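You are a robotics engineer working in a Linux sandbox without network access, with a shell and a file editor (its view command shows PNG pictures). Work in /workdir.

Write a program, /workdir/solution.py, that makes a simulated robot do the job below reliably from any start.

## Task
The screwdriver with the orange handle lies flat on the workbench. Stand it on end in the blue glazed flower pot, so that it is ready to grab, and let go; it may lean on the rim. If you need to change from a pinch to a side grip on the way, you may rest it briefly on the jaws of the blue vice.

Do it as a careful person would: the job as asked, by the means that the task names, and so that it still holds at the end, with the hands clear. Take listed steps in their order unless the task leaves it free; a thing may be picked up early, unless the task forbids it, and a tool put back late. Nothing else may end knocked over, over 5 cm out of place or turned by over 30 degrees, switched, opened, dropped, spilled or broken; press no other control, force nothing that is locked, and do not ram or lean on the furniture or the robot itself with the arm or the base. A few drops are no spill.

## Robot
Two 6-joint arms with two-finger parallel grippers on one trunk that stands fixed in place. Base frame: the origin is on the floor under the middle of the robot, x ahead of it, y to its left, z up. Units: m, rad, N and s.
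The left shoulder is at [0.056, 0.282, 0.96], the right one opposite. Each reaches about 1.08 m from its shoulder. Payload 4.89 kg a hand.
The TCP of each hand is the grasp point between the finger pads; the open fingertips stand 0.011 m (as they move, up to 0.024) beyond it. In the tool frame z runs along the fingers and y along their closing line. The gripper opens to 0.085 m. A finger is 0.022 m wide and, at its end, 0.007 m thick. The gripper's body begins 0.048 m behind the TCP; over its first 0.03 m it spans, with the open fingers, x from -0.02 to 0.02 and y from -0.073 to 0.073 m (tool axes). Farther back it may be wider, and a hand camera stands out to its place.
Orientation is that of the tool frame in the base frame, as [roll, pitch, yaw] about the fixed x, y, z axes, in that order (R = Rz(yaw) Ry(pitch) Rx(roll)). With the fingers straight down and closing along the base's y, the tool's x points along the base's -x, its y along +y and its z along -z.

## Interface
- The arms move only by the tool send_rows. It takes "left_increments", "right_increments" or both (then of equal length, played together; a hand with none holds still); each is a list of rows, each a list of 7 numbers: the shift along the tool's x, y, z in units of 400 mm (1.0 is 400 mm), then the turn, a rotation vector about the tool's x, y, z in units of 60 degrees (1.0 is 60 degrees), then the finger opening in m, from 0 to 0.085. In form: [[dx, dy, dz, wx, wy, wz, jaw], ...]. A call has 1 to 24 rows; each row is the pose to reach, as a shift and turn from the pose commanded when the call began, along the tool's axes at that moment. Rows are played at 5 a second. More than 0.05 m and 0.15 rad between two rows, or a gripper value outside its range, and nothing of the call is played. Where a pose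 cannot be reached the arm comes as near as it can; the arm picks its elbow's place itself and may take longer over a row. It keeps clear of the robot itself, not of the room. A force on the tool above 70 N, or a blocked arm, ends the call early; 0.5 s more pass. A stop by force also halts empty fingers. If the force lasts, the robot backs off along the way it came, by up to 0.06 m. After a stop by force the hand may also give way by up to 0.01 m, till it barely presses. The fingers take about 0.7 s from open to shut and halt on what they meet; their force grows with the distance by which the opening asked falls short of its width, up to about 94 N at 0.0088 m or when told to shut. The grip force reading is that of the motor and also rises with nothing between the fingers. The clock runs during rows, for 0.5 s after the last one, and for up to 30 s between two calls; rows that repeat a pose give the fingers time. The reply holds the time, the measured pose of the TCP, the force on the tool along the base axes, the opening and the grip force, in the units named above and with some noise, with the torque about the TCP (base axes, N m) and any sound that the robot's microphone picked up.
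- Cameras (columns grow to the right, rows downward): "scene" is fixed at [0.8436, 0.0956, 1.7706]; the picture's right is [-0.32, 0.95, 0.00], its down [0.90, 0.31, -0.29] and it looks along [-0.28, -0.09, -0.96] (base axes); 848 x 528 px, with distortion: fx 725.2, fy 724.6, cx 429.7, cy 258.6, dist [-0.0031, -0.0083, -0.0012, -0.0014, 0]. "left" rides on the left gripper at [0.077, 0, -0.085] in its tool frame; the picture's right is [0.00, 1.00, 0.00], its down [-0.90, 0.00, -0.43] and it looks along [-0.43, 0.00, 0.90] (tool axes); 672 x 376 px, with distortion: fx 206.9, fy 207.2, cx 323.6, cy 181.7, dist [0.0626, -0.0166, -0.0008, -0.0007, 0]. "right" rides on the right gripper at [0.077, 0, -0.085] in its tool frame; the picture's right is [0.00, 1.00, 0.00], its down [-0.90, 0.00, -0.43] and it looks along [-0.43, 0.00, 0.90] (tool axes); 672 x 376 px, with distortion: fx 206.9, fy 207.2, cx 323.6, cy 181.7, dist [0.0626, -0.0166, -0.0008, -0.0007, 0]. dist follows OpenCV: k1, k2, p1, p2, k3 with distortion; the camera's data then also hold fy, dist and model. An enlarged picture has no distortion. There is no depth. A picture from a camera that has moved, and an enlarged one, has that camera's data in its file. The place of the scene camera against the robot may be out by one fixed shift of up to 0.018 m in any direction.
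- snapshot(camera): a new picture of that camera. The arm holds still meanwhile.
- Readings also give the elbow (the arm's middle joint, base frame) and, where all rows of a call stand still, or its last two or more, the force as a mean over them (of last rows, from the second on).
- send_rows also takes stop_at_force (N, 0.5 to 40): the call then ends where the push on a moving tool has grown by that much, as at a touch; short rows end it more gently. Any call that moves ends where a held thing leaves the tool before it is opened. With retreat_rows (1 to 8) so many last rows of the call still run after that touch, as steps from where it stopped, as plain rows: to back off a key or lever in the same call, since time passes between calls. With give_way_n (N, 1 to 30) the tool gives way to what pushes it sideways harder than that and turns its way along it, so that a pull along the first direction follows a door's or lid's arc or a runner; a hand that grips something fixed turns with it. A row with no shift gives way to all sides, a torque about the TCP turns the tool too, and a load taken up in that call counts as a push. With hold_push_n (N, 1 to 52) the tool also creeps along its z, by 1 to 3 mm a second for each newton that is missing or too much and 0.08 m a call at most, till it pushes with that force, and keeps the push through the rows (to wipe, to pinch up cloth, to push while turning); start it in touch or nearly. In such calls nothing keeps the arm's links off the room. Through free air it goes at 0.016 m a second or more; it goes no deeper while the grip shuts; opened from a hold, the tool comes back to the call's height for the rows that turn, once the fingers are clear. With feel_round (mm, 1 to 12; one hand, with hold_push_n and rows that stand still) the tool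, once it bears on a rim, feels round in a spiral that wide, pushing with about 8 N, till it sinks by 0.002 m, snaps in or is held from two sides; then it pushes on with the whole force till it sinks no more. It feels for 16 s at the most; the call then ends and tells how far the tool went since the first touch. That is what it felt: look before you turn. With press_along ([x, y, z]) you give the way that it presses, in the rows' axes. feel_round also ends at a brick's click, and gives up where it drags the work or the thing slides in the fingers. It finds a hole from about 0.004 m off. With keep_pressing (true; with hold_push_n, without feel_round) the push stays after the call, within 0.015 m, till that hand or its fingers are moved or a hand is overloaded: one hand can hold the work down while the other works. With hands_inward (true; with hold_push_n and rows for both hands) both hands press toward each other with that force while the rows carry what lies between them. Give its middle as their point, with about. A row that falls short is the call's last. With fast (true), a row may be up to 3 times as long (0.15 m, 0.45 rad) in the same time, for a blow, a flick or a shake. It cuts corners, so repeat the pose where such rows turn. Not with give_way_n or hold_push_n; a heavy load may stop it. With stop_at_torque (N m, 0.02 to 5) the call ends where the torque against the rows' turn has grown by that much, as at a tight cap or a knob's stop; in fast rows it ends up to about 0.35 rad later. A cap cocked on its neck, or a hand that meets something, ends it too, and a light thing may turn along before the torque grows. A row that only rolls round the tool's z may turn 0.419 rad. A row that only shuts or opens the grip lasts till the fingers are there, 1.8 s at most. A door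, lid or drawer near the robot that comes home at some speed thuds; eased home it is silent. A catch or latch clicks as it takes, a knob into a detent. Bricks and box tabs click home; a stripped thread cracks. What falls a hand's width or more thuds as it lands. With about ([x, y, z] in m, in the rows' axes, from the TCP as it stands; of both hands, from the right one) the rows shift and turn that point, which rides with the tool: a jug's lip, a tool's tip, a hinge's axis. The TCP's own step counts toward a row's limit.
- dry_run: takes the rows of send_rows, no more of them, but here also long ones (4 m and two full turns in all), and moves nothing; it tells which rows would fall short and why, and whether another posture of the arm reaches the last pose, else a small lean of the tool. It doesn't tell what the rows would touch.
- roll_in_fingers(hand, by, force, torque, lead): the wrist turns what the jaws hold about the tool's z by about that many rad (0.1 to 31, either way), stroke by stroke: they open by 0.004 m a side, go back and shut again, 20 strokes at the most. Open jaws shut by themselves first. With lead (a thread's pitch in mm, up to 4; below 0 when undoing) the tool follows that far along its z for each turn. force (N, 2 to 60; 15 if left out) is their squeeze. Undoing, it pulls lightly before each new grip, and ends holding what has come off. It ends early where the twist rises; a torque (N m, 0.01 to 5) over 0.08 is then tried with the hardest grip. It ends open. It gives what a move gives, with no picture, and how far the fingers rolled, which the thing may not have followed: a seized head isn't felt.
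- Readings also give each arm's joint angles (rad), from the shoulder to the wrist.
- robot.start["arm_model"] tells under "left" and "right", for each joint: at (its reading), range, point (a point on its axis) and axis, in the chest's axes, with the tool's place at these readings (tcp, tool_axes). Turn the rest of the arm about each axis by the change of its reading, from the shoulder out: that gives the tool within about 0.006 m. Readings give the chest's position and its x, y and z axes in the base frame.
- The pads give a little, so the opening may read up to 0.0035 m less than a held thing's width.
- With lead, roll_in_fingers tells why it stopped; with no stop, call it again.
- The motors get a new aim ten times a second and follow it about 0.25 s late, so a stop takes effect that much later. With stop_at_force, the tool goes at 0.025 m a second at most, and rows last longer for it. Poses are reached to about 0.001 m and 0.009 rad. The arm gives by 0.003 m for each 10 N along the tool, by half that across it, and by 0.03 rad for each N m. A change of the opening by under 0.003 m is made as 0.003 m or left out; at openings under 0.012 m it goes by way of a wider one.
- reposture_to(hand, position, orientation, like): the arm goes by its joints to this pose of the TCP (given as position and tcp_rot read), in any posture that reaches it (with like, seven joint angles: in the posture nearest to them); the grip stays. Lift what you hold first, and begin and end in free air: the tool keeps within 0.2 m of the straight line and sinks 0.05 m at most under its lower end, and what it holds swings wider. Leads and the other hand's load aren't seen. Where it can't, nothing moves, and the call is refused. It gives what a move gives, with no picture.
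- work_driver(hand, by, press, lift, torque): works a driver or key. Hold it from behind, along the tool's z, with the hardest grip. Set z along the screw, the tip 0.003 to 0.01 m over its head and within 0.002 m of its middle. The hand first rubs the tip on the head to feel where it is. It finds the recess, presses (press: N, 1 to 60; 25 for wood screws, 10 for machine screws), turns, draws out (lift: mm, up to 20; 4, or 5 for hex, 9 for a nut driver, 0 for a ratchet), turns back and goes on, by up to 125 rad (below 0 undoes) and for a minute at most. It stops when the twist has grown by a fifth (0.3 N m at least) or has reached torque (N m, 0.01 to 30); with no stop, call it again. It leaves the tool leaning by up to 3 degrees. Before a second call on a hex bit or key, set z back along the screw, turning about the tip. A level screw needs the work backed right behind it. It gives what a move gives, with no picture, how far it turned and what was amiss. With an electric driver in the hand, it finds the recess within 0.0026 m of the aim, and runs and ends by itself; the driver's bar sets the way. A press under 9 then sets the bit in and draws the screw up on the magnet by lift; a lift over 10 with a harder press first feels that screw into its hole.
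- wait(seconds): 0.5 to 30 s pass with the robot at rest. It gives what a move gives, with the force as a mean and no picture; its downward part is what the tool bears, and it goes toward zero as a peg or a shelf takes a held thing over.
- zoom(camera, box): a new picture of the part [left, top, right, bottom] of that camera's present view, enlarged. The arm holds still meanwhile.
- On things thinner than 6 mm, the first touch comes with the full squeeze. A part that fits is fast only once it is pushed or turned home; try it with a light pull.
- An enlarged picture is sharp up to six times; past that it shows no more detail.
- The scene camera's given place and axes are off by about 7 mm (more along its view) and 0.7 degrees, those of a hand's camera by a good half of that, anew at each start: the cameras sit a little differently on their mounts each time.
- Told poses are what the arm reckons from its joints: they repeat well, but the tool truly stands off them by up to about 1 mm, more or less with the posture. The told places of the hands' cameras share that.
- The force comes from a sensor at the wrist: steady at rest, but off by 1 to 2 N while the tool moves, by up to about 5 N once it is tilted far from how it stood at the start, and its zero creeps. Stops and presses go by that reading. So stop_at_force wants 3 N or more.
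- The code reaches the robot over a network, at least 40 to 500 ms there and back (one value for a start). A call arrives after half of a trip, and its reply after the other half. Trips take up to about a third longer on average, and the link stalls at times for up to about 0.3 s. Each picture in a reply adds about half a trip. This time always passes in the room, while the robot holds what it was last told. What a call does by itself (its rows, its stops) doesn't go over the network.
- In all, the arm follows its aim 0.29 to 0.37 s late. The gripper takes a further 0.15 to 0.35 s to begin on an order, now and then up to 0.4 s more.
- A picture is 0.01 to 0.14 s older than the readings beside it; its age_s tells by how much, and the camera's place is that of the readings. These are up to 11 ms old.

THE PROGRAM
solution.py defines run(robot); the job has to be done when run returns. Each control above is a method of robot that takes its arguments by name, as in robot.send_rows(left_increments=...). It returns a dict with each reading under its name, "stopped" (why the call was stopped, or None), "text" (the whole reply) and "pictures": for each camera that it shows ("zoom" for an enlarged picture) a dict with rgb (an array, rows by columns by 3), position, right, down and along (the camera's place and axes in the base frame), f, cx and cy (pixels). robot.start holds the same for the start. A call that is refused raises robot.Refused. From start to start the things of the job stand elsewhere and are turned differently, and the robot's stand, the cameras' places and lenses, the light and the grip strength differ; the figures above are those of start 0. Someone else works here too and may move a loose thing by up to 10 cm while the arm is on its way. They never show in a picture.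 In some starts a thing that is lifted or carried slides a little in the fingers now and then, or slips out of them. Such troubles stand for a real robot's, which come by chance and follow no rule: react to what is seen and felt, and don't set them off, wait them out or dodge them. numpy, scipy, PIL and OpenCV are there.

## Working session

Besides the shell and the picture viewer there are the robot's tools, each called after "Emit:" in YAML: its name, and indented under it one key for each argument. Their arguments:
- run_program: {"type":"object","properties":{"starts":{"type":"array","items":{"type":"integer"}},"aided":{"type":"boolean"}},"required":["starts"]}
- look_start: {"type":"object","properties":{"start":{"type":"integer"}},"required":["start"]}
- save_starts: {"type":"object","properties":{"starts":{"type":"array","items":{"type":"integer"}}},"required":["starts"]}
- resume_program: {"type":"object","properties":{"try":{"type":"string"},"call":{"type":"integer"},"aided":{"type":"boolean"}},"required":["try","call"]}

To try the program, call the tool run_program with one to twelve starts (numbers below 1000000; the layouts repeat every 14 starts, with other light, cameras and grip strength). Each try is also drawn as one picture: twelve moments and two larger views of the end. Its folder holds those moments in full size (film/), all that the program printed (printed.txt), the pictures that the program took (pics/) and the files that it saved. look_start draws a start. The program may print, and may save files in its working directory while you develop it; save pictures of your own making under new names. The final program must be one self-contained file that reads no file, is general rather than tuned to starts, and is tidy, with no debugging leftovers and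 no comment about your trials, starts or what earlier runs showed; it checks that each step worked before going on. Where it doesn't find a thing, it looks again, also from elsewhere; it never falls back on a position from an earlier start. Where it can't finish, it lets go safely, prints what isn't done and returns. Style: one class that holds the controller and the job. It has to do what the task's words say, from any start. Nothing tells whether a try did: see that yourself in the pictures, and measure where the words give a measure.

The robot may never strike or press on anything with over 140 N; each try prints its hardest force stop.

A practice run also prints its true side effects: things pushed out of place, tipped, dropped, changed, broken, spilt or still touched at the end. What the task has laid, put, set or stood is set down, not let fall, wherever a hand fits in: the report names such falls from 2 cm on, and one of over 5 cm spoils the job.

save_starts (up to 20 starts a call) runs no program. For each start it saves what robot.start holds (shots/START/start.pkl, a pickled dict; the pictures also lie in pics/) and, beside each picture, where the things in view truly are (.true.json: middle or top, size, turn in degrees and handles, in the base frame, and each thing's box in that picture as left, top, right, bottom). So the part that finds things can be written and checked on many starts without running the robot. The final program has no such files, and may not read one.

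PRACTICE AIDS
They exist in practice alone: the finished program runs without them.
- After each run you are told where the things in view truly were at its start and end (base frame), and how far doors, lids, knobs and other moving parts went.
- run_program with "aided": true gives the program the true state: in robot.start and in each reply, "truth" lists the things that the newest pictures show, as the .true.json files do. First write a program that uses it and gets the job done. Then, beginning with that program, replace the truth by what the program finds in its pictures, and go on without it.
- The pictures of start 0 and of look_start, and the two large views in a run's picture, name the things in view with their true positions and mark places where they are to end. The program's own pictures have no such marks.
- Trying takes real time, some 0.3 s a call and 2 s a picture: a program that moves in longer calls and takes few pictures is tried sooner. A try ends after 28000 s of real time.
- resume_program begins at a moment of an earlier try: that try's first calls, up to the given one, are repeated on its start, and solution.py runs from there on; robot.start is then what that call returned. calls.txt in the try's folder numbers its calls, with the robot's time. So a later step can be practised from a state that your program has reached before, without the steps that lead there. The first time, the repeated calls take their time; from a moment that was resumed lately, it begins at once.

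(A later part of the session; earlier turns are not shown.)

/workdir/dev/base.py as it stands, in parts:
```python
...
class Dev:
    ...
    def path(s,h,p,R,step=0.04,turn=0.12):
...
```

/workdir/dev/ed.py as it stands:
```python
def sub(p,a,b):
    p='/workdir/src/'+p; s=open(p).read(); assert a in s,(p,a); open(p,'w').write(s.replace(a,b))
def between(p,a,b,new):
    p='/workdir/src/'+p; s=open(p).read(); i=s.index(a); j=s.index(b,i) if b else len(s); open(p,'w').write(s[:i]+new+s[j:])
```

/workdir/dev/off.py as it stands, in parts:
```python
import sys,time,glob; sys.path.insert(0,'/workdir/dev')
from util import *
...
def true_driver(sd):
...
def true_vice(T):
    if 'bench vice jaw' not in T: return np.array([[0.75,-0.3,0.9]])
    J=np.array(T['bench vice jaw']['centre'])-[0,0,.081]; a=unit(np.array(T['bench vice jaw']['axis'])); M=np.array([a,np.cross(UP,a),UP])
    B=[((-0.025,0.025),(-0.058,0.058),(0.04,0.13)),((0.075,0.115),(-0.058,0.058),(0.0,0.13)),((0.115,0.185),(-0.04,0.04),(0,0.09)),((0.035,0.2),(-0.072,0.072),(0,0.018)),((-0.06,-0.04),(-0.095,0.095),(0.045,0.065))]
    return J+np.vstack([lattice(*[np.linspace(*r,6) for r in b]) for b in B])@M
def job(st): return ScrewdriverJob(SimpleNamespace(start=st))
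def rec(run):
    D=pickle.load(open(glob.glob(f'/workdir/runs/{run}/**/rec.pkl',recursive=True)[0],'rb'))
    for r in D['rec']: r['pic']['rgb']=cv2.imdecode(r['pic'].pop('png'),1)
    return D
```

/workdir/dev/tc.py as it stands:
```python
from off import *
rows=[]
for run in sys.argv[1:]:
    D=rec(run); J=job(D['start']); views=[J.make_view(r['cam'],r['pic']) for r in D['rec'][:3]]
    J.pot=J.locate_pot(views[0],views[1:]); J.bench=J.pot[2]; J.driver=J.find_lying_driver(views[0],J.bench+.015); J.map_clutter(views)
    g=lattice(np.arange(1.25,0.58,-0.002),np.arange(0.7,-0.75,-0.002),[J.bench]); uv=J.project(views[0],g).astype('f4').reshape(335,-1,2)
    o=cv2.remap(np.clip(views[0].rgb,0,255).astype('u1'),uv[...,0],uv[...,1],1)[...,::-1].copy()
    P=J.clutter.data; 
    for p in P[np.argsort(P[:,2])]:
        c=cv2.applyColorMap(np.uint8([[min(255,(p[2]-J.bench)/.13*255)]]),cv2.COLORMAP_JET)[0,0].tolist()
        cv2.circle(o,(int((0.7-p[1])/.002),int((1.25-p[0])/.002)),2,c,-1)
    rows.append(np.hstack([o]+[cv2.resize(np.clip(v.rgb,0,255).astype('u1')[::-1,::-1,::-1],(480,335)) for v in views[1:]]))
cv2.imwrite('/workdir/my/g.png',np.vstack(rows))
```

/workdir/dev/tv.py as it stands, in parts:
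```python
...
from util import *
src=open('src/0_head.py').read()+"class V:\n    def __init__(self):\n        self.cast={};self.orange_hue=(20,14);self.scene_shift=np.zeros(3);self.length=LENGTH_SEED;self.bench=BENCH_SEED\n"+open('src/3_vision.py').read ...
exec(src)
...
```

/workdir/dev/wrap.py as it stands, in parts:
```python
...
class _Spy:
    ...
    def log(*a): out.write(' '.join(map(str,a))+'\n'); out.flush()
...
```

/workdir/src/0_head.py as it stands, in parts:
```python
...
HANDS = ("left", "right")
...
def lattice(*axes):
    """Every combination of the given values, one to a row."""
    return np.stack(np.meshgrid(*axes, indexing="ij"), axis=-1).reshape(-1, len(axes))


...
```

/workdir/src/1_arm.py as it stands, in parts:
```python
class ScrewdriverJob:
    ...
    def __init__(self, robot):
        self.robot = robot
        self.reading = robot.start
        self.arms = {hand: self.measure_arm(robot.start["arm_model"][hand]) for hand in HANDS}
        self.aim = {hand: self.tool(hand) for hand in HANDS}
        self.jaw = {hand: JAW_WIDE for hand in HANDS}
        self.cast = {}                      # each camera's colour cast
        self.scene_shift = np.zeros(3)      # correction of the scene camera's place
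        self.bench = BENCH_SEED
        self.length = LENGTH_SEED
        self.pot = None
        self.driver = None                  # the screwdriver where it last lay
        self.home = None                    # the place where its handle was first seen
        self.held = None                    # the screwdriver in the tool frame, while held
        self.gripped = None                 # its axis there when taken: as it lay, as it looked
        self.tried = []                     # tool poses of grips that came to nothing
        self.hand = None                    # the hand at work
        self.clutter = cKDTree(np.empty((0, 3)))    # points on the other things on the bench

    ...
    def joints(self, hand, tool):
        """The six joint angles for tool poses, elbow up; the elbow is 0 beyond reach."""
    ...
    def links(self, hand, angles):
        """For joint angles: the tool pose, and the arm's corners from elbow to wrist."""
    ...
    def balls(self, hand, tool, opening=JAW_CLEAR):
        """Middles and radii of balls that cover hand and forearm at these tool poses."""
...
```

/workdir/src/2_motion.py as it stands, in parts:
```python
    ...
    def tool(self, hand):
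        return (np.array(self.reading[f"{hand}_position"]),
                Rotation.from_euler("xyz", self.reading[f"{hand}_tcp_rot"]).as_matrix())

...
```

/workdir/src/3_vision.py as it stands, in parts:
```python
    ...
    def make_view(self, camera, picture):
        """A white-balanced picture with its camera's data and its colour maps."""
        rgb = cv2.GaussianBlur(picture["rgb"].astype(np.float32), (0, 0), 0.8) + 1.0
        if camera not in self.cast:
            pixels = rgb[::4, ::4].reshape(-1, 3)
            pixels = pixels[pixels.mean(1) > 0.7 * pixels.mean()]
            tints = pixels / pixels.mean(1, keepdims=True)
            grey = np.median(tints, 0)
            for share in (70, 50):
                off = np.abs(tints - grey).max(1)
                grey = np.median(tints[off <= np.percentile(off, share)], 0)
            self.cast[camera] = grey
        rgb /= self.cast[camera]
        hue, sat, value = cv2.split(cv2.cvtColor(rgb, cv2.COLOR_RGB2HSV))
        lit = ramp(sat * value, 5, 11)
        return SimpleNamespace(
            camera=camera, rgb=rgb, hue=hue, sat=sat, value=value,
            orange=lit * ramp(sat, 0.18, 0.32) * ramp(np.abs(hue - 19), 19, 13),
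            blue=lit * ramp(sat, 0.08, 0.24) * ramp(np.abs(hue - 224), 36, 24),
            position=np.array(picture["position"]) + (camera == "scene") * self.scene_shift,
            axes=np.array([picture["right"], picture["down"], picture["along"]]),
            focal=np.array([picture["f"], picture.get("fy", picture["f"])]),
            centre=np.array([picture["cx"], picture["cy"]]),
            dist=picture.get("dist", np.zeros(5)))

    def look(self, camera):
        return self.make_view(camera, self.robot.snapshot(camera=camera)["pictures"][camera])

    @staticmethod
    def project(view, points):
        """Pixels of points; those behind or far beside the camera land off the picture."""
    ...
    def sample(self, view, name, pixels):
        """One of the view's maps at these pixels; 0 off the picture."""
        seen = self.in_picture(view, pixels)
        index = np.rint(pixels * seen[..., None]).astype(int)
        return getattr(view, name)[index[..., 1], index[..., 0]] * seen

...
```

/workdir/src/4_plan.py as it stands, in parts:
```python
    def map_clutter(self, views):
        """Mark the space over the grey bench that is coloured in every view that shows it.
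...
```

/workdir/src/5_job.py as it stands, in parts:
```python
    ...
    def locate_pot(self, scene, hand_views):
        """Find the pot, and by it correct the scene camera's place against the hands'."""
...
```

View /workdir/my/m.png

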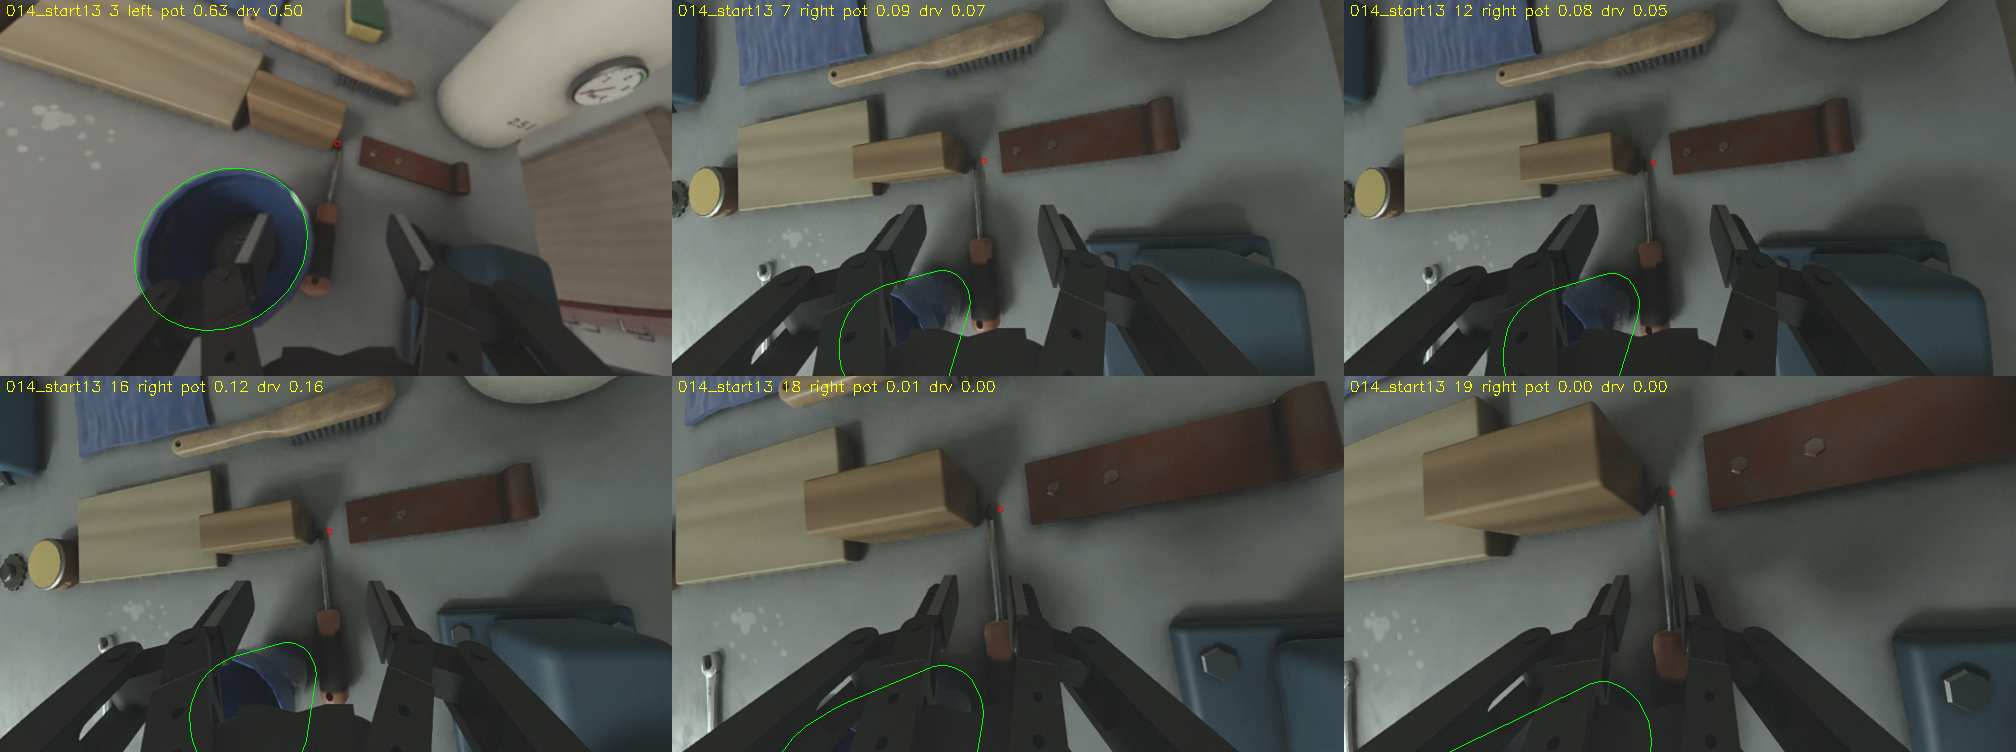

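View /workdir/runs/014_start13/film.png

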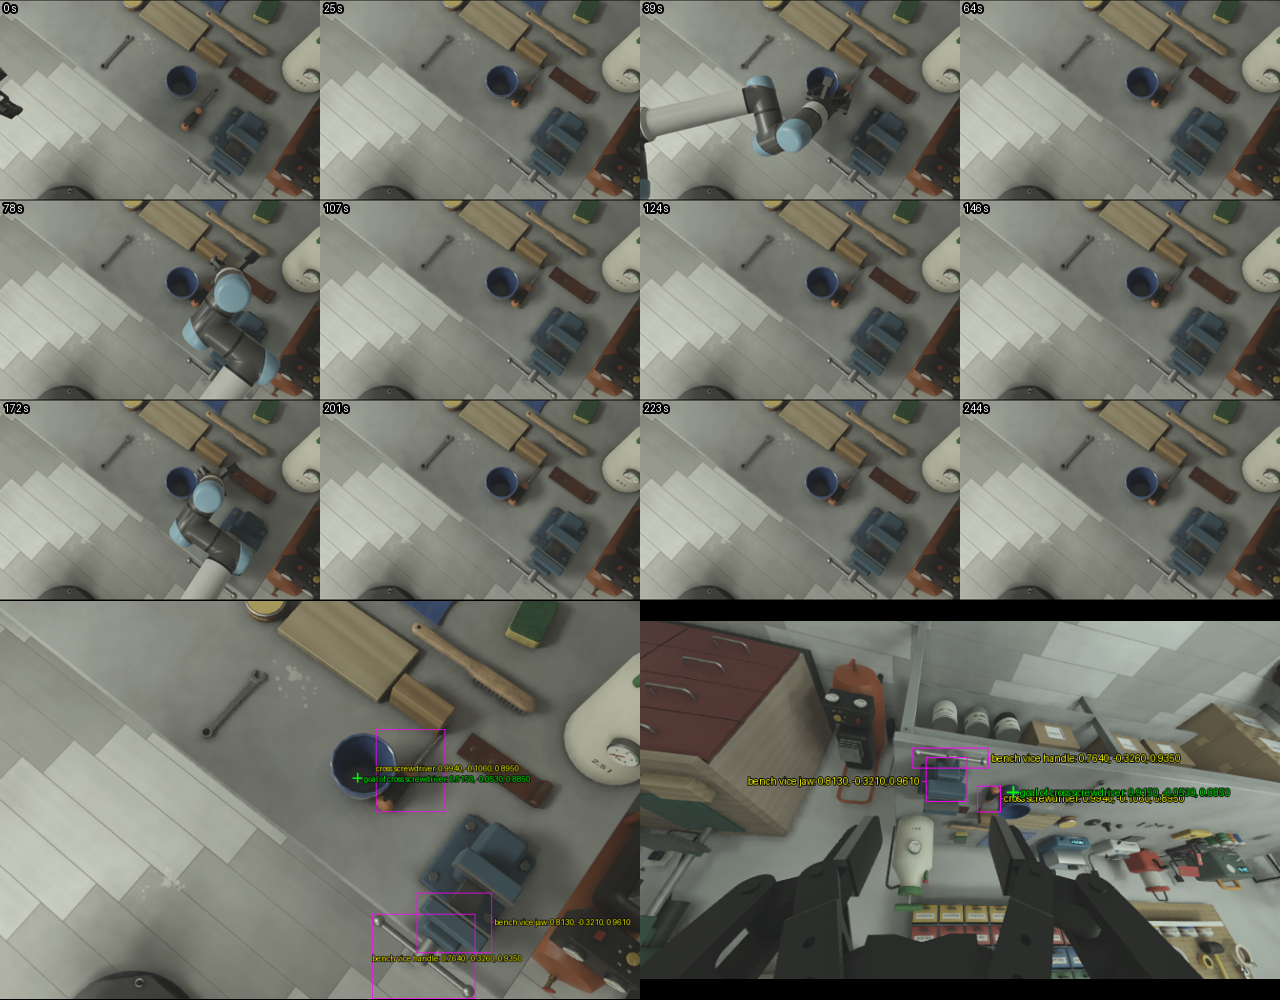

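```bash
cd /workdir/dev && cat > /tmp/e.py <<'EOF'
import sys; sys.path.insert(0,'/workdir/dev')
from ed import *
sub('1_arm.py','''        self.scene_shift = np.zeros(3)      # correction of the scene camera's place
''','''        self.scene_shift = np.zeros(3)      # correction of the scene camera's place
        self.side_shift = {}                # correction of a hand camera's place, to its right
''')
sub('3_vision.py','''            position=np.array(picture["position"]) + (camera == "scene") * self.scene_shift,
''','''            position=np.array(picture["position"]) + (camera == "scene") * self.scene_shift
            + self.side_shift.get(camera, 0.0) * np.array(picture["right"]),
''')
sub('3_vision.py','''        return self.make_view(camera, self.robot.snapshot(camera=camera)["pictures"][camera])
''','''        view = self.make_view(camera, self.robot.snapshot(camera=camera)["pictures"][camera])
        if camera in HANDS and camera not in self.side_shift:
            self.centre_camera(view)
        return view

    def centre_camera(self, view):
        """Correct a hand camera's place sideways, so that the fingers mirror each other."""
        position, rotation = self.tool(view.camera)
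        aside = np.linspace(-0.1, 0.1, 401)
        points = position + lattice([0.01], aside, np.arange(-0.04, 0.01, 0.001)) @ rotation.T
        light = np.log(self.sample(view, "value", self.project(view, points)) + 5)
        edges = np.clip(gaussian_filter1d(light.reshape(len(aside), -1), 2, 0, order=1), -0.08, 0.08)
        mirrored = -sum(np.convolve(line, line) for line in edges.T)
        middles = np.linspace(-0.1, 0.1, len(mirrored))
        self.side_shift[view.camera] = -middles[np.argmax(mirrored * (np.abs(middles) < 0.016))]
        view.position += self.side_shift[view.camera] * view.axes[0]
''')
EOF
python3 /tmp/e.py; python3 - <<'EOF'
from off import *
cal=[-0.75,1.23,1.58,3.51,-.44,-.71,.08,3.27,2.01,4.72,-.37,3.99,-.6,-2.77,-1.24,2.41,3.61,-1.52,-2.36,1.93,-1.69,-2.18,2.07,-.68]
for c,d in zip(cal,sorted(glob.glob('../runs/01[12]_*'))):
    D=rec(d.split('/')[-1]); J=job(D['start']); o={'left':[],'right':[]}
    for r in D['rec'][:9]:
        if r['cam']=='scene' or r['held']: continue
        J.side_shift={}; J.reading=r['r']; J.centre_camera(J.make_view(r['cam'],r['pic'])); o[r['cam']].append(J.side_shift[r['cam']]*1000)
    h=D['rec'][3]['hand']; print(d[8:],c,np.round(o[h],1),'| other',np.round(o[HANDS[h=='left']],1))
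D=rec('014_start13'); J=job(D['start']); r=D['rec'][19]; J.reading=r['r']; tl=(np.array([1.0095,-0.1145,0.9244]),J.tool('right')[1])
print(r['r']['right_joint angles'],J.joints('right',J.tool('right')),r['r']['right_elbow'],J.links('right',J.joints('right',tl))[1])
V=true_vice(r['T']); m,rad=J.balls('right',tl); print((cKDTree(V).query(m)[0]-rad)[-12:])
views=[J.make_view(q['cam'],q['pic']) for q in D['rec'][:3]]; J.pot=J.locate_pot(views[0],views[1:]); J.bench=J.pot[2]; J.driver=true_driver(r['T']['cross screwdriver']); J.map_clutter(views); print((J.clutter.query(m)[0]-rad)[-12:]); C=J.clutter.data; C=C[C[:,2]>J.bench+.1]; print(C.min(0),C.max(0),V.max(0)); print(vars(J.arms['right'])); print(np.array(D['start']['arm_model']['right']['point']),np.array(D['start']['arm_model']['right']['axis']))
EOF
python3 tc.py 014_start13 015_start23 012_start15
```

```text
011_start0 -0.75 [-1.  -1.  -0.5 -0.8] | other [0.3 0.3]
011_start1 1.23 [2. 2. 2. 2.] | other [3. 3. 3.]
011_start11 1.58 [1.5 1.3 1.5 1.3] | other [0.8 1. ]
011_start12 3.51 [3.  3.  3.  3.3 3.5] | other [-2. -2.]
011_start2 -0.44 [-0.5 -0.8 -1.3 -0.8] | other [6.  6.3]
011_start3 -0.71 [-0.5 -0.  -0.  -0.3 -0.5] | other [-1.5 -1.5]
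011_start4 0.08 [ 0.5 -0.   0.3  0.5  0.5] | other [-1.5 -1.5]
011_start5 3.27 [3.  3.  3.  2.8] | other [3.3 3.8 3.3]
011_start6 2.01 [1.  1.3 1.  1. ] | other [2.8 3.3 3. ]
011_start7 4.72 [3.8 3.8 3.5 3.8] | other [-1.]
011_start8 -0.37 [-0.3 -0.  -0.  -0.3] | other [-0.8 -0.8]
011_start9 3.99 [3.5 3.  3.  3.3] | other [1.3 1.3]
012_start10 -0.6 [-1.  -0.3 -0.8 -0.3] | other [0.5]
012_start13 -2.77 [-4.  -3.8 -3.5 -3.8] | other [9. 9.]
012_start14 -1.24 [-1.8 -1.3 -1.5 -1.5] | other [-3. -3.]
012_start15 2.41 [2.5 3.  2.3 2.8] | other [1.8 1.8]
012_start16 3.61 [3.  3.3 3.  2.8] | other [-0.3 -0. ]
012_start17 -1.52 [-0.8 -1.  -1.  -1.  -0.8] | other [-3.3 -3. ]
012_start18 -2.36 [-2.8 -2.8 -2.5 -3.5 -3.3] | other [-1.3 -1. ]
012_start19 1.93 [1.8 1.3 1.8 1.8] | other [4.  4.3 4. ]
012_start20 -1.69 [-2.3 -2.8 -2.5 -2.5] | other [5.3 5.8 5.8]
012_start21 -2.18 [-1.8 -2.  -2.  -1.5 -2. ] | other [1.3 1.3]
012_start22 2.07 [1.8 1.5 1.8 1.5] | other [0.8 0.3 0.5]
012_start23 -0.68 [-1.3 -1.5 -1.5 -1.3] | other [-2.8 -2.8 -2.8]
[0.14, 1.155, 0.0, 0.56, 2.244, 1.415, -2.892] [ 0.14   1.156  0.56   2.244  1.415 -2.892] [0.4439, -0.3591, 1.1319] [[ 0.444 -0.367  1.135]
 [ 0.828 -0.313  1.081]
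 [ 0.81  -0.18   1.081]
 [ 0.895 -0.168  1.131]]
[0.209 0.157 0.108 0.063 0.034 0.025 0.025 0.025 0.032 0.062 0.057 0.082]
[0.213 0.161 0.112 0.068 0.038 0.029 0.029 0.029 0.044 0.079 0.075 0.102]
[ 0.79  -0.38   0.987] [1.17  0.44  1.005] [ 1.02  -0.227  1.01 ]
{'shoulder': array([ 0.06, -0.42,  0.96]), 'upper': np.float64(0.4250163763915369), 'fore': np.float64(0.3920721459880598), 'inset': np.float64(0.13402464999999997), 'wrist': np.float64(0.09991378), 'hand': np.float64(0.24204058), 'limits': array([[-2.967,  2.967],
       [-1.658,  1.955],
       [ 0.035,  2.862],
       [-1.152,  4.765],
       [-2.967,  2.967],
       [-3.054,  3.054]])}
[[ 0.06  -0.42   0.   ]
 [ 0.076 -0.283  0.   ]
 [ 0.076 -0.283  0.   ]
 [ 0.07  -0.414  0.425]
 [ 0.459 -0.459  0.394]
 [ 0.473 -0.333  0.394]
 [ 0.573 -0.344  0.294]] [[ 0.     0.     1.   ]
 [ 0.114  0.994  0.   ]
 [ 0.     0.     0.   ]
 [ 0.114  0.994  0.   ]
 [-0.114 -0.994  0.   ]
 [-0.994  0.114 -0.001]
 [ 0.001 -0.    -1.   ]]
```

View /workdir/my/g.png

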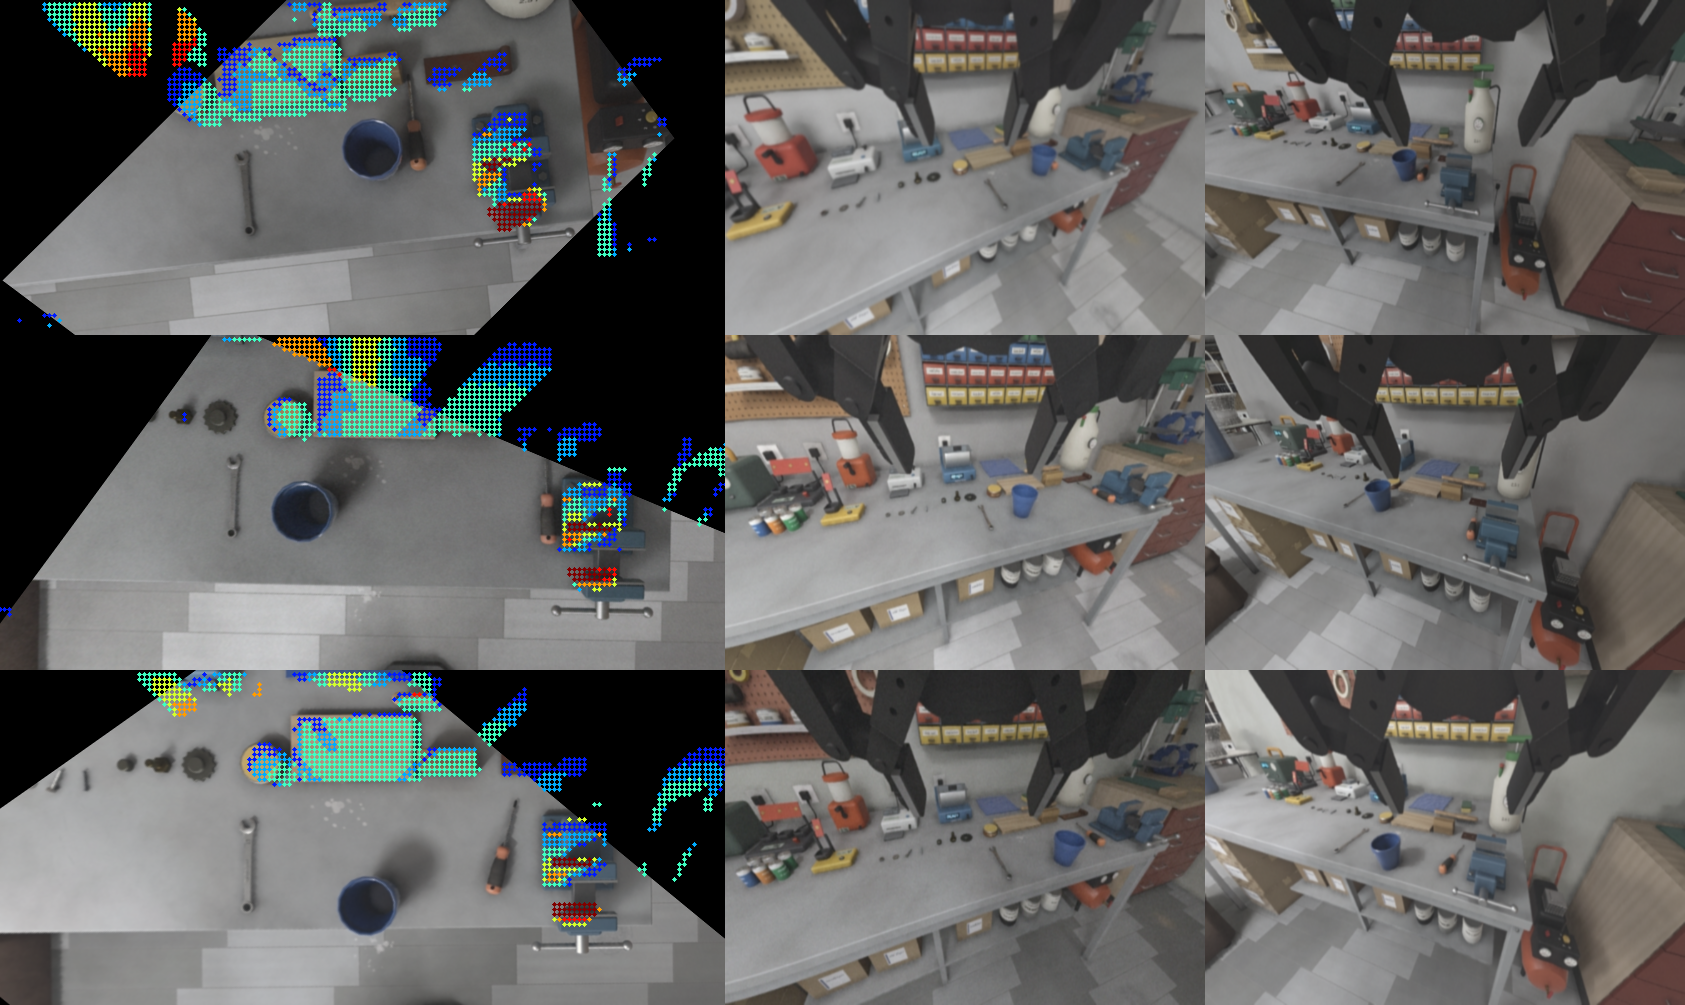

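```bash
cd /workdir && wc -l src/* && cat src/0_head.py src/1_arm.py src/2_motion.py
```

```text
  171 src/0_head.py
  119 src/1_arm.py
   81 src/2_motion.py
  278 src/3_vision.py
  111 src/4_plan.py
  284 src/5_job.py
 1044 total
"""Stand the orange-handled screwdriver in the blue flower pot, handle up.

The handle is taken with a slanted grip, so that one hand can turn the screwdriver
upright.  It is top-heavy, so it is set down close to the way it comes to rest: the tip
near the edge of the pot's floor and the handle by the opposite rim.  Where it lies too
awkwardly for that grip, it is first pinched, laid down in the open and taken again.

A screwdriver pose is [grip point (3), axis from tip to butt (3), length].
A pot pose is [middle of its foot (3), outer radius of its rim].
A tool pose is a pair (position, rotation matrix).
"""
from collections import namedtuple
from types import SimpleNamespace

import cv2
import numpy as np
from scipy.ndimage import gaussian_filter1d, map_coordinates, maximum_filter1d
from scipy.spatial import cKDTree
from scipy.spatial.transform import Rotation, Slerp

UP = np.array([0.0, 0.0, 1.0])
HANDS = ("left", "right")
SIDE = {"left": -1.0, "right": 1.0}

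# Rough sizes and the area searched.  They only seed the fits, which measure them.
BENCH_SEED, LENGTH_SEED, RADIUS_SEED = 0.88, 0.197, 0.056
SEARCH_X, SEARCH_Y = (0.58, 1.25), (-0.75, 0.75)

# The orange ends of the handle in parts of the screwdriver's length, as (distance from
# the tip, radius).  Each begins at its seam with the dark grip.
NECK = ((0.602, 0.059), (0.561, 0.063), (0.537, 0.064), (0.513, 0.055), (0.508, 0.038))
BUTT = ((0.918, 0.079), (0.948, 0.08), (0.975, 0.074), (0.994, 0.05), (1.002, 0.019))
GRIP_AT, GRIP_RADIUS, NECK_RADIUS, SHAFT_RADIUS = 0.78, 0.08, 0.063, 0.016
# Lying on its tapered handle, it has its tip this high and rises by this slope to the butt.
TIP_HEIGHT, SLOPE = 0.022, 0.059

# The pot in parts of its rim's radius: (height, radius).
POT_OUTLINE = ((-0.03, 0.65), (1.43, 0.96), (1.66, 0.965))
POT_HEIGHT, POT_MOUTH, POT_FLOOR = 1.64, 0.89, 0.09
RING = 32
HIDDEN_WORTH = 0.65     # what a spot of the handle counts for while the pot hides it

# The gripper, in the tool frame.  Balls (x, y, z, radius) cover the shut hand; FOLLOW tells
# how far each ball of a finger goes along when its pad moves out.
JAW_WIDE, JAW_CLEAR = 0.085, 0.066
PLAY, PAD_THICKNESS = 0.012, 0.007      # PLAY is the room at each side of a thing to grip
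PAD_CORNER = np.array([-0.011, 0.0, 0.023])
FINGER_BALLS = np.array([(0.0, side * y, z, r) for side in (-1, 1) for y, z, r in (
    (0.0, 0.01, 0.01), (0.006, -0.012, 0.012), (0.018, -0.031, 0.014), (0.034, -0.052, 0.015),
    (0.052, -0.072, 0.015))])
FOLLOW = np.outer((-1, 1), (1.0, 1.0, 1.0, 0.5, 0.0)).ravel()
HAND_BALLS = np.array(
    [*FINGER_BALLS, (0.079, 0.0, -0.097, 0.021)]
    + [(0.0, 0.0, z, 0.042) for z in (-0.115, -0.155, -0.195, -0.235, -0.27)]
    + [(x, side * 0.02, z, 0.022) for side in (-1, 1) for x, z in ((0.0, -0.06), (-0.036, -0.1))])
CAMERA_PLACE = np.array([0.077, 0.0, -0.085])
ARM_RADIUS = 0.046

# A grip: where it takes the screwdriver, in parts of its length from the tip; how far the
# fingers slant toward the tip; their turn about the upright; their lean to the side.
Grip = namedtuple("Grip", "part slant skew roll")

SEAT_BACK = 0.43        # how far beyond the pot's middle the tip is set, in rim radii
SEAT_GAP = 0.002        # room left between handle and rim when letting go
ENTRY_HEIGHT = 0.118    # height over the seat from which the screwdriver is lowered
HOVER_HEIGHT = 0.12     # height over a grip from which the screwdriver is looked at
REGRIP_COST = 6.0
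ROUNDS = 12


def unit(v):
    return v / np.maximum(np.linalg.norm(v, axis=-1, keepdims=True), 1e-9)


def dot(a, b):
    return np.sum(a * b, axis=-1)


def ramp(x, zero, one):
    """0 at `zero`, 1 at `one`, linear between them and level outside."""
    return np.clip((x - zero) / (one - zero), 0.0, 1.0)


def level(azimuth):
    """Horizontal unit vectors with these azimuths."""
    return np.stack([np.cos(azimuth), np.sin(azimuth), np.zeros_like(azimuth)], axis=-1)


def compass(count):
    """So many horizontal unit vectors, evenly spread."""
    return level(np.arange(count) * 2 * np.pi / count)


def lying_axes(count):
    """So many axes of a lying screwdriver, evenly spread."""
    return unit(compass(count) + SLOPE * UP)


def lattice(*axes):
    """Every combination of the given values, one to a row."""
    return np.stack(np.meshgrid(*axes, indexing="ij"), axis=-1).reshape(-1, len(axes))


def turn(axis, angle):
    return Rotation.from_rotvec(np.asarray(axis) * np.asarray(angle)[..., None]).as_matrix()


def rings(origin, axis, size, profile, reference):
    """Points on a body of revolution; `reference` is any direction across its axis."""
    across = unit(np.cross(axis, reference))
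    circle = compass(RING) @ np.array([across, np.cross(axis, across), axis])
    return np.concatenate([origin + size * (at * axis + r * circle) for at, r in profile])


def frame(first, second):
    """Axes as columns: x along `first`, z as near to `second` as it can be."""
    y = unit(np.cross(second, first))
    return np.stack(np.broadcast_arrays(first, y, np.cross(first, y)), axis=-1)


def drivers(grip, axis, length):
    """Screwdriver poses from grip points and axes."""
    grip, axis = np.broadcast_arrays(grip, axis)
    return np.concatenate([grip, axis, np.full(grip.shape[:-1] + (1,), length)], axis=-1)


def along(driver, part):
    """The point of a screwdriver's axis that lies `part` of its length from the tip."""
    return driver[..., :3] + (part - GRIP_AT) * driver[..., 6:] * driver[..., 3:6]


def half_width(driver, grip):
    return driver[6] * np.where(grip.part < 0.5, SHAFT_RADIUS, GRIP_RADIUS)


def bite(driver, grip):
    """How far the pads can reach past the screwdriver's axis without scraping the bench."""
    lower_finger = (half_width(driver, grip) + PAD_THICKNESS) * np.abs(np.sin(grip.roll))
    return ((TIP_HEIGHT + SLOPE * grip.part) * driver[6] - lower_finger - 0.002) / np.cos(grip.roll)


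def grip_pose(driver, grip, height=0.0):
    """The tool pose of a grip, or the one `height` back on the way down to it."""
    square = frame(-driver[3:6], -UP) @ turn([1, 0, 0], grip.roll) @ turn(UP, grip.skew)
    rotation = square @ turn([0, 1, 0], grip.slant)
    back, down = PAD_CORNER[0] * ramp(grip.slant, 0.75, 0.0), bite(driver, grip) - height
    corner = (along(driver, np.expand_dims(grip.part, -1))
              + back[..., None] * square[..., 0] + down[..., None] * square[..., 2])
    return corner - rotation @ PAD_CORNER, rotation


def hold_of(driver, grip):
    """The screwdriver in the tool frame, once the fingers of this grip have squared it."""
    return to_tool(grip_pose(driver, grip._replace(skew=np.pi * round(grip.skew / np.pi))), driver)


def to_base(tool, driver):
    """A screwdriver pose in the tool frame, given in the base frame."""
    position, rotation = tool
    return drivers(position + rotation @ driver[:3], rotation @ driver[3:6], driver[6])


def to_tool(tool, driver):
    position, rotation = tool
    return drivers((driver[:3] - position) @ rotation, driver[3:6] @ rotation, driver[6])


def shifted(tool, shift):
    return tool[0] + shift, tool[1]


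class ScrewdriverJob:
    """The controller and the job.  A step that fails raises RuntimeError with the reason."""

    def __init__(self, robot):
        self.robot = robot
        self.reading = robot.start
        self.arms = {hand: self.measure_arm(robot.start["arm_model"][hand]) for hand in HANDS}
        self.aim = {hand: self.tool(hand) for hand in HANDS}
        self.jaw = {hand: JAW_WIDE for hand in HANDS}
        self.cast = {}                      # each camera's colour cast
        self.scene_shift = np.zeros(3)      # correction of the scene camera's place
        self.side_shift = {}                # correction of a hand camera's place, to its right
        self.bench = BENCH_SEED
        self.length = LENGTH_SEED
        self.pot = None
        self.driver = None                  # the screwdriver where it last lay
        self.home = None                    # the place where its handle was first seen
        self.held = None                    # the screwdriver in the tool frame, while held
        self.gripped = None                 # its axis there when taken: as it lay, as it looked
        self.tried = []                     # tool poses of grips that came to nothing
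        self.hand = None                    # the hand at work
        self.clutter = cKDTree(np.empty((0, 3)))    # points on the other things on the bench

    # ------------------------------------------------------------------ arm geometry

    def measure_arm(self, model):
        point, axis = np.array(model["point"]), np.array(model["axis"])
        return SimpleNamespace(
            shoulder=point[0] + self.robot.start["chest position"],
            upper=np.linalg.norm(np.cross(point[3] - point[1], axis[1])),
            fore=np.linalg.norm(np.cross(point[4] - point[3], axis[1])),
            inset=abs((point[5] - point[0]) @ axis[1]),
            wrist=abs((point[6] - point[5]) @ axis[5]),
            hand=abs((model["tcp"] - point[5]) @ axis[6]),
            limits=np.delete(model["range"], 2, axis=0))

    def joints(self, hand, tool):
        """The six joint angles for tool poses, elbow up; the elbow is 0 beyond reach."""
        arm, side = self.arms[hand], SIDE[hand]
        position, rotation = tool
        x, y, z = np.moveaxis(rotation, -1, 0)
        wrist = position - arm.hand * z - arm.shoulder
        out = np.maximum(np.hypot(wrist[..., 0], wrist[..., 1]), arm.inset)
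        heading = np.arctan2(wrist[..., 1], wrist[..., 0]) - np.arcsin(side * arm.inset / out)
        ahead, aside = level(heading), level(heading + np.pi / 2)
        link = unit(np.cross(z, aside))
        end = wrist - arm.wrist * link
        run, rise = dot(end, ahead), end[..., 2]
        elbow = np.arccos(np.clip((run ** 2 + rise ** 2 - arm.upper ** 2 - arm.fore ** 2)
                                  / (2 * arm.upper * arm.fore), -1, 1))
        lift = np.arctan2(run, rise) - np.arctan2(arm.fore * np.sin(elbow),
                                                  arm.upper + arm.fore * np.cos(elbow))
        return np.stack([side * heading, lift, elbow,
                         lift + elbow + np.arctan2(link[..., 2], dot(link, ahead)),
                         np.arccos(np.clip(side * dot(z, aside), -1, 1)),
                         side * np.arctan2(dot(y, link), -dot(x, link))], axis=-1)

    def links(self, hand, angles):
        """For joint angles: the tool pose, and the arm's corners from elbow to wrist."""
        arm, side = self.arms[hand], SIDE[hand]
        ahead, aside = level(side * angles[..., 0]), level(side * angles[..., 0] + np.pi / 2)
        lift, bend, pitch, swing, roll = np.moveaxis(angles[..., 1:, None], -2, 0)
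        elbow = arm.shoulder + arm.upper * (np.sin(lift) * ahead + np.cos(lift) * UP)
        end = elbow + arm.fore * (np.sin(lift + bend) * ahead + np.cos(lift + bend) * UP)
        link = np.cos(pitch - lift - bend) * ahead + np.sin(pitch - lift - bend) * UP
        corner = end + side * arm.inset * aside
        wrist = corner + arm.wrist * link
        z = side * np.cos(swing) * aside + np.sin(swing) * np.cross(aside, link)
        x = np.sin(side * roll) * np.cross(link, z) - np.cos(roll) * link
        return (wrist + arm.hand * z, frame(x, z)), np.stack([elbow, end, corner, wrist], axis=-2)

    def balls(self, hand, tool, opening=JAW_CLEAR):
        """Middles and radii of balls that cover hand and forearm at these tool poses."""
        position, rotation = tool
        corners = self.links(hand, self.joints(hand, tool))[1]
        middles = [position[..., None, :] + HAND_BALLS[:, :3] @ np.swapaxes(rotation, -1, -2)]
        outward = np.multiply.outer(opening / 2, FOLLOW)[..., None] * rotation[..., None, :, 1]
        middles[0][..., :len(FOLLOW), :] += outward
        for k, parts in enumerate((np.linspace(0.3, 1, 6), np.linspace(-0.12, 1, 4), (-0.15, 0.5))):
            start, end = corners[..., k:k + 1, :], corners[..., k + 1:k + 2, :]
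            middles.append(start + np.array(parts)[:, None] * (end - start))
        middles = np.concatenate(middles, axis=-2)
        radii = np.full(middles.shape[-2], ARM_RADIUS)
        radii[:len(HAND_BALLS)] = HAND_BALLS[:, 3]
        return middles, radii

    def distance_to_things(self, points):
        """How far points are from the pot and from the other things on the bench."""
        distance = np.minimum(self.clutter.query(points, distance_upper_bound=0.12)[0], 0.2)
        if self.pot is not None:
            height = (points[..., 2] - self.pot[2]) / self.pot[3]
            radius = self.pot[3] * np.interp(height, *np.transpose(POT_OUTLINE))
            out = np.linalg.norm(points[..., :2] - self.pot[:2], axis=-1) - radius
            over = (height - POT_HEIGHT) * self.pot[3]
            distance = np.minimum(distance, np.where((out > 0) & (over > 0), np.hypot(out, over),
                                                     np.maximum(out, over)))
        return distance

    def room_around(self, driver, lying=False):
        """The least room around a screwdriver at these poses; unless it lies, also under it."""
        parts = np.linspace(0, 1, 7)
        points = along(driver[..., None, :], parts[:, None])
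        room = self.distance_to_things(points)
        if not lying:
            room = np.minimum(room, points[..., 2] - self.bench)
        return room.min(-1) - GRIP_RADIUS * self.length

    def clearance(self, middles, radii):
        """The least room around an arm's balls; only the fingers may go down to the bench."""
        height = middles[..., 2] - self.bench - np.where(radii == ARM_RADIUS, 0.06, 0.0)
        height[..., :len(FINGER_BALLS)] = np.inf
        return (np.minimum(height, self.distance_to_things(middles)) - radii).min(-1)

    def lookout(self, hand):
        """The tool pose at which a hand waits, out of the way and with the bench in view."""
        inward = level(np.array(0.3 * SIDE[hand]))
        return (self.arms[hand].shoulder + [0.46, 0.0, 0.29],
                frame(-inward, -UP) @ turn([0, 1, 0], -0.55))

    # ------------------------------------------------------------------ motion

    def tool(self, hand):
        return (np.array(self.reading[f"{hand}_position"]),
                Rotation.from_euler("xyz", self.reading[f"{hand}_tcp_rot"]).as_matrix())

    def play(self, hand, tools, jaws=None, **options):
        """Send a row for each tool pose.  Gives why the robot stopped early, or None."""
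        steps = list(zip(tools, [self.jaw[hand]] * len(tools) if jaws is None else jaws))
        for first in range(0, len(steps), 24):
            batch = steps[first:first + 24]
            origin, axes = self.aim[hand]
            rows = [np.concatenate([(position - origin) @ axes / 0.4,
                                    Rotation.from_matrix(axes.T @ rotation).as_rotvec() * 3 / np.pi,
                                    [jaw]]).tolist() for (position, rotation), jaw in batch]
            self.reading = self.robot.send_rows(**{f"{hand}_increments": rows}, **options)
            goal, self.jaw[hand] = batch[-1]
            stopped = self.reading["stopped"]
            self.aim[hand] = goal if self.is_at(hand, goal, 0.003) and not stopped else self.tool(hand)
            if self.held is not None and (self.reading[f"{self.hand}_grip_width"] < 0.001
                                          or "left the tool" in (stopped or "")):
                self.held = None
                raise RuntimeError("the screwdriver slipped out of the fingers")
            if stopped:
                return stopped
        return None

    def is_at(self, hand, tool, within):
        position, rotation = self.tool(hand)
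        return max(np.linalg.norm(position - tool[0]),
                   0.2 * Rotation.from_matrix(rotation.T @ tool[1]).magnitude()) < within

    def spaced(self, hand, tools, step):
        """Poses at most `step` apart that lead from the present aim through the given ones."""
        positions = np.array([tool[0] for tool in [self.aim[hand], *tools]])
        turns = Rotation.from_matrix([tool[1] for tool in [self.aim[hand], *tools]])
        rows = np.maximum(np.linalg.norm(np.diff(positions, axis=0), axis=1) / step,
                          (turns[:-1].inv() * turns[1:]).magnitude() / min(0.14, 6 * step))
        rows = np.concatenate([[0.0], np.cumsum(rows + 1e-6)])
        wanted = np.linspace(0, rows[-1], int(np.ceil(rows[-1])) + 1)[1:]
        return list(zip(np.transpose([np.interp(wanted, rows, p) for p in positions.T]),
                        Slerp(rows, turns)(wanted).as_matrix()))

    def move(self, hand, *tools, step=0.04):
        """Go through free air along straight lines, and come to rest."""
        path = self.spaced(hand, tools, step)
        stopped = self.play(hand, path + path[-1:])
        if stopped or not self.is_at(hand, tools[-1], 0.012):
            raise RuntimeError(f"the {hand} hand did not arrive ({stopped or 'it fell short'})")

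    def travel(self, hand, goal):
        """Go to a pose within the joints' ranges, rising over what is in the way.

        The screwdriver is carried low and at an easy pace.
        """
        if self.is_at(hand, goal, 0.002):
            return
        loaded = self.held is not None and hand == self.hand
        angles = np.linspace(self.joints(hand, self.aim[hand]), self.joints(hand, goal), 40)
        positions, rotations = self.links(hand, angles)[0]
        lifts = np.arange(-0.1 if loaded else 0.0, 0.25, 0.01)
        tools = positions[:, None] + lifts[:, None] * UP, rotations[:, None]
        room = np.minimum(self.clearance(*self.balls(hand, tools)),
                          tools[0][..., 2] - self.bench - (0.025 if loaded else 0.07))
        if loaded:
            room = np.minimum(room, self.room_around(to_base(tools, self.held)))
        needed = positions[:, 2] + lifts[np.argmax(np.minimum(room, 0.02), axis=1)]
        needed[[0, -1]] = positions[[0, -1], 2]
        apart = np.linalg.norm(positions[:, None, :2] - positions[:, :2], axis=-1)
        apart += 0.1 * np.abs(angles[:, None] - angles).max(-1)
        positions[:, 2] = (needed - apart).max(1)
        self.move(hand, *zip(positions[1:-1], rotations[1:-1]), goal, step=0.028 if loaded else 0.04)

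    def set_jaw(self, hand, opening, rows=1):
        jaws = np.linspace(self.reading[f"{hand}_grip_width"], opening, rows + 1)[1:]
        self.play(hand, [self.aim[hand]] * rows, np.clip(jaws, 0.0, JAW_WIDE))

    def feel_to(self, hand, *tools, step, force):
        """Go slowly through these poses; tells whether the hand met something on the way."""
        return bool(self.play(hand, self.spaced(hand, tools, step), stop_at_force=force))
```

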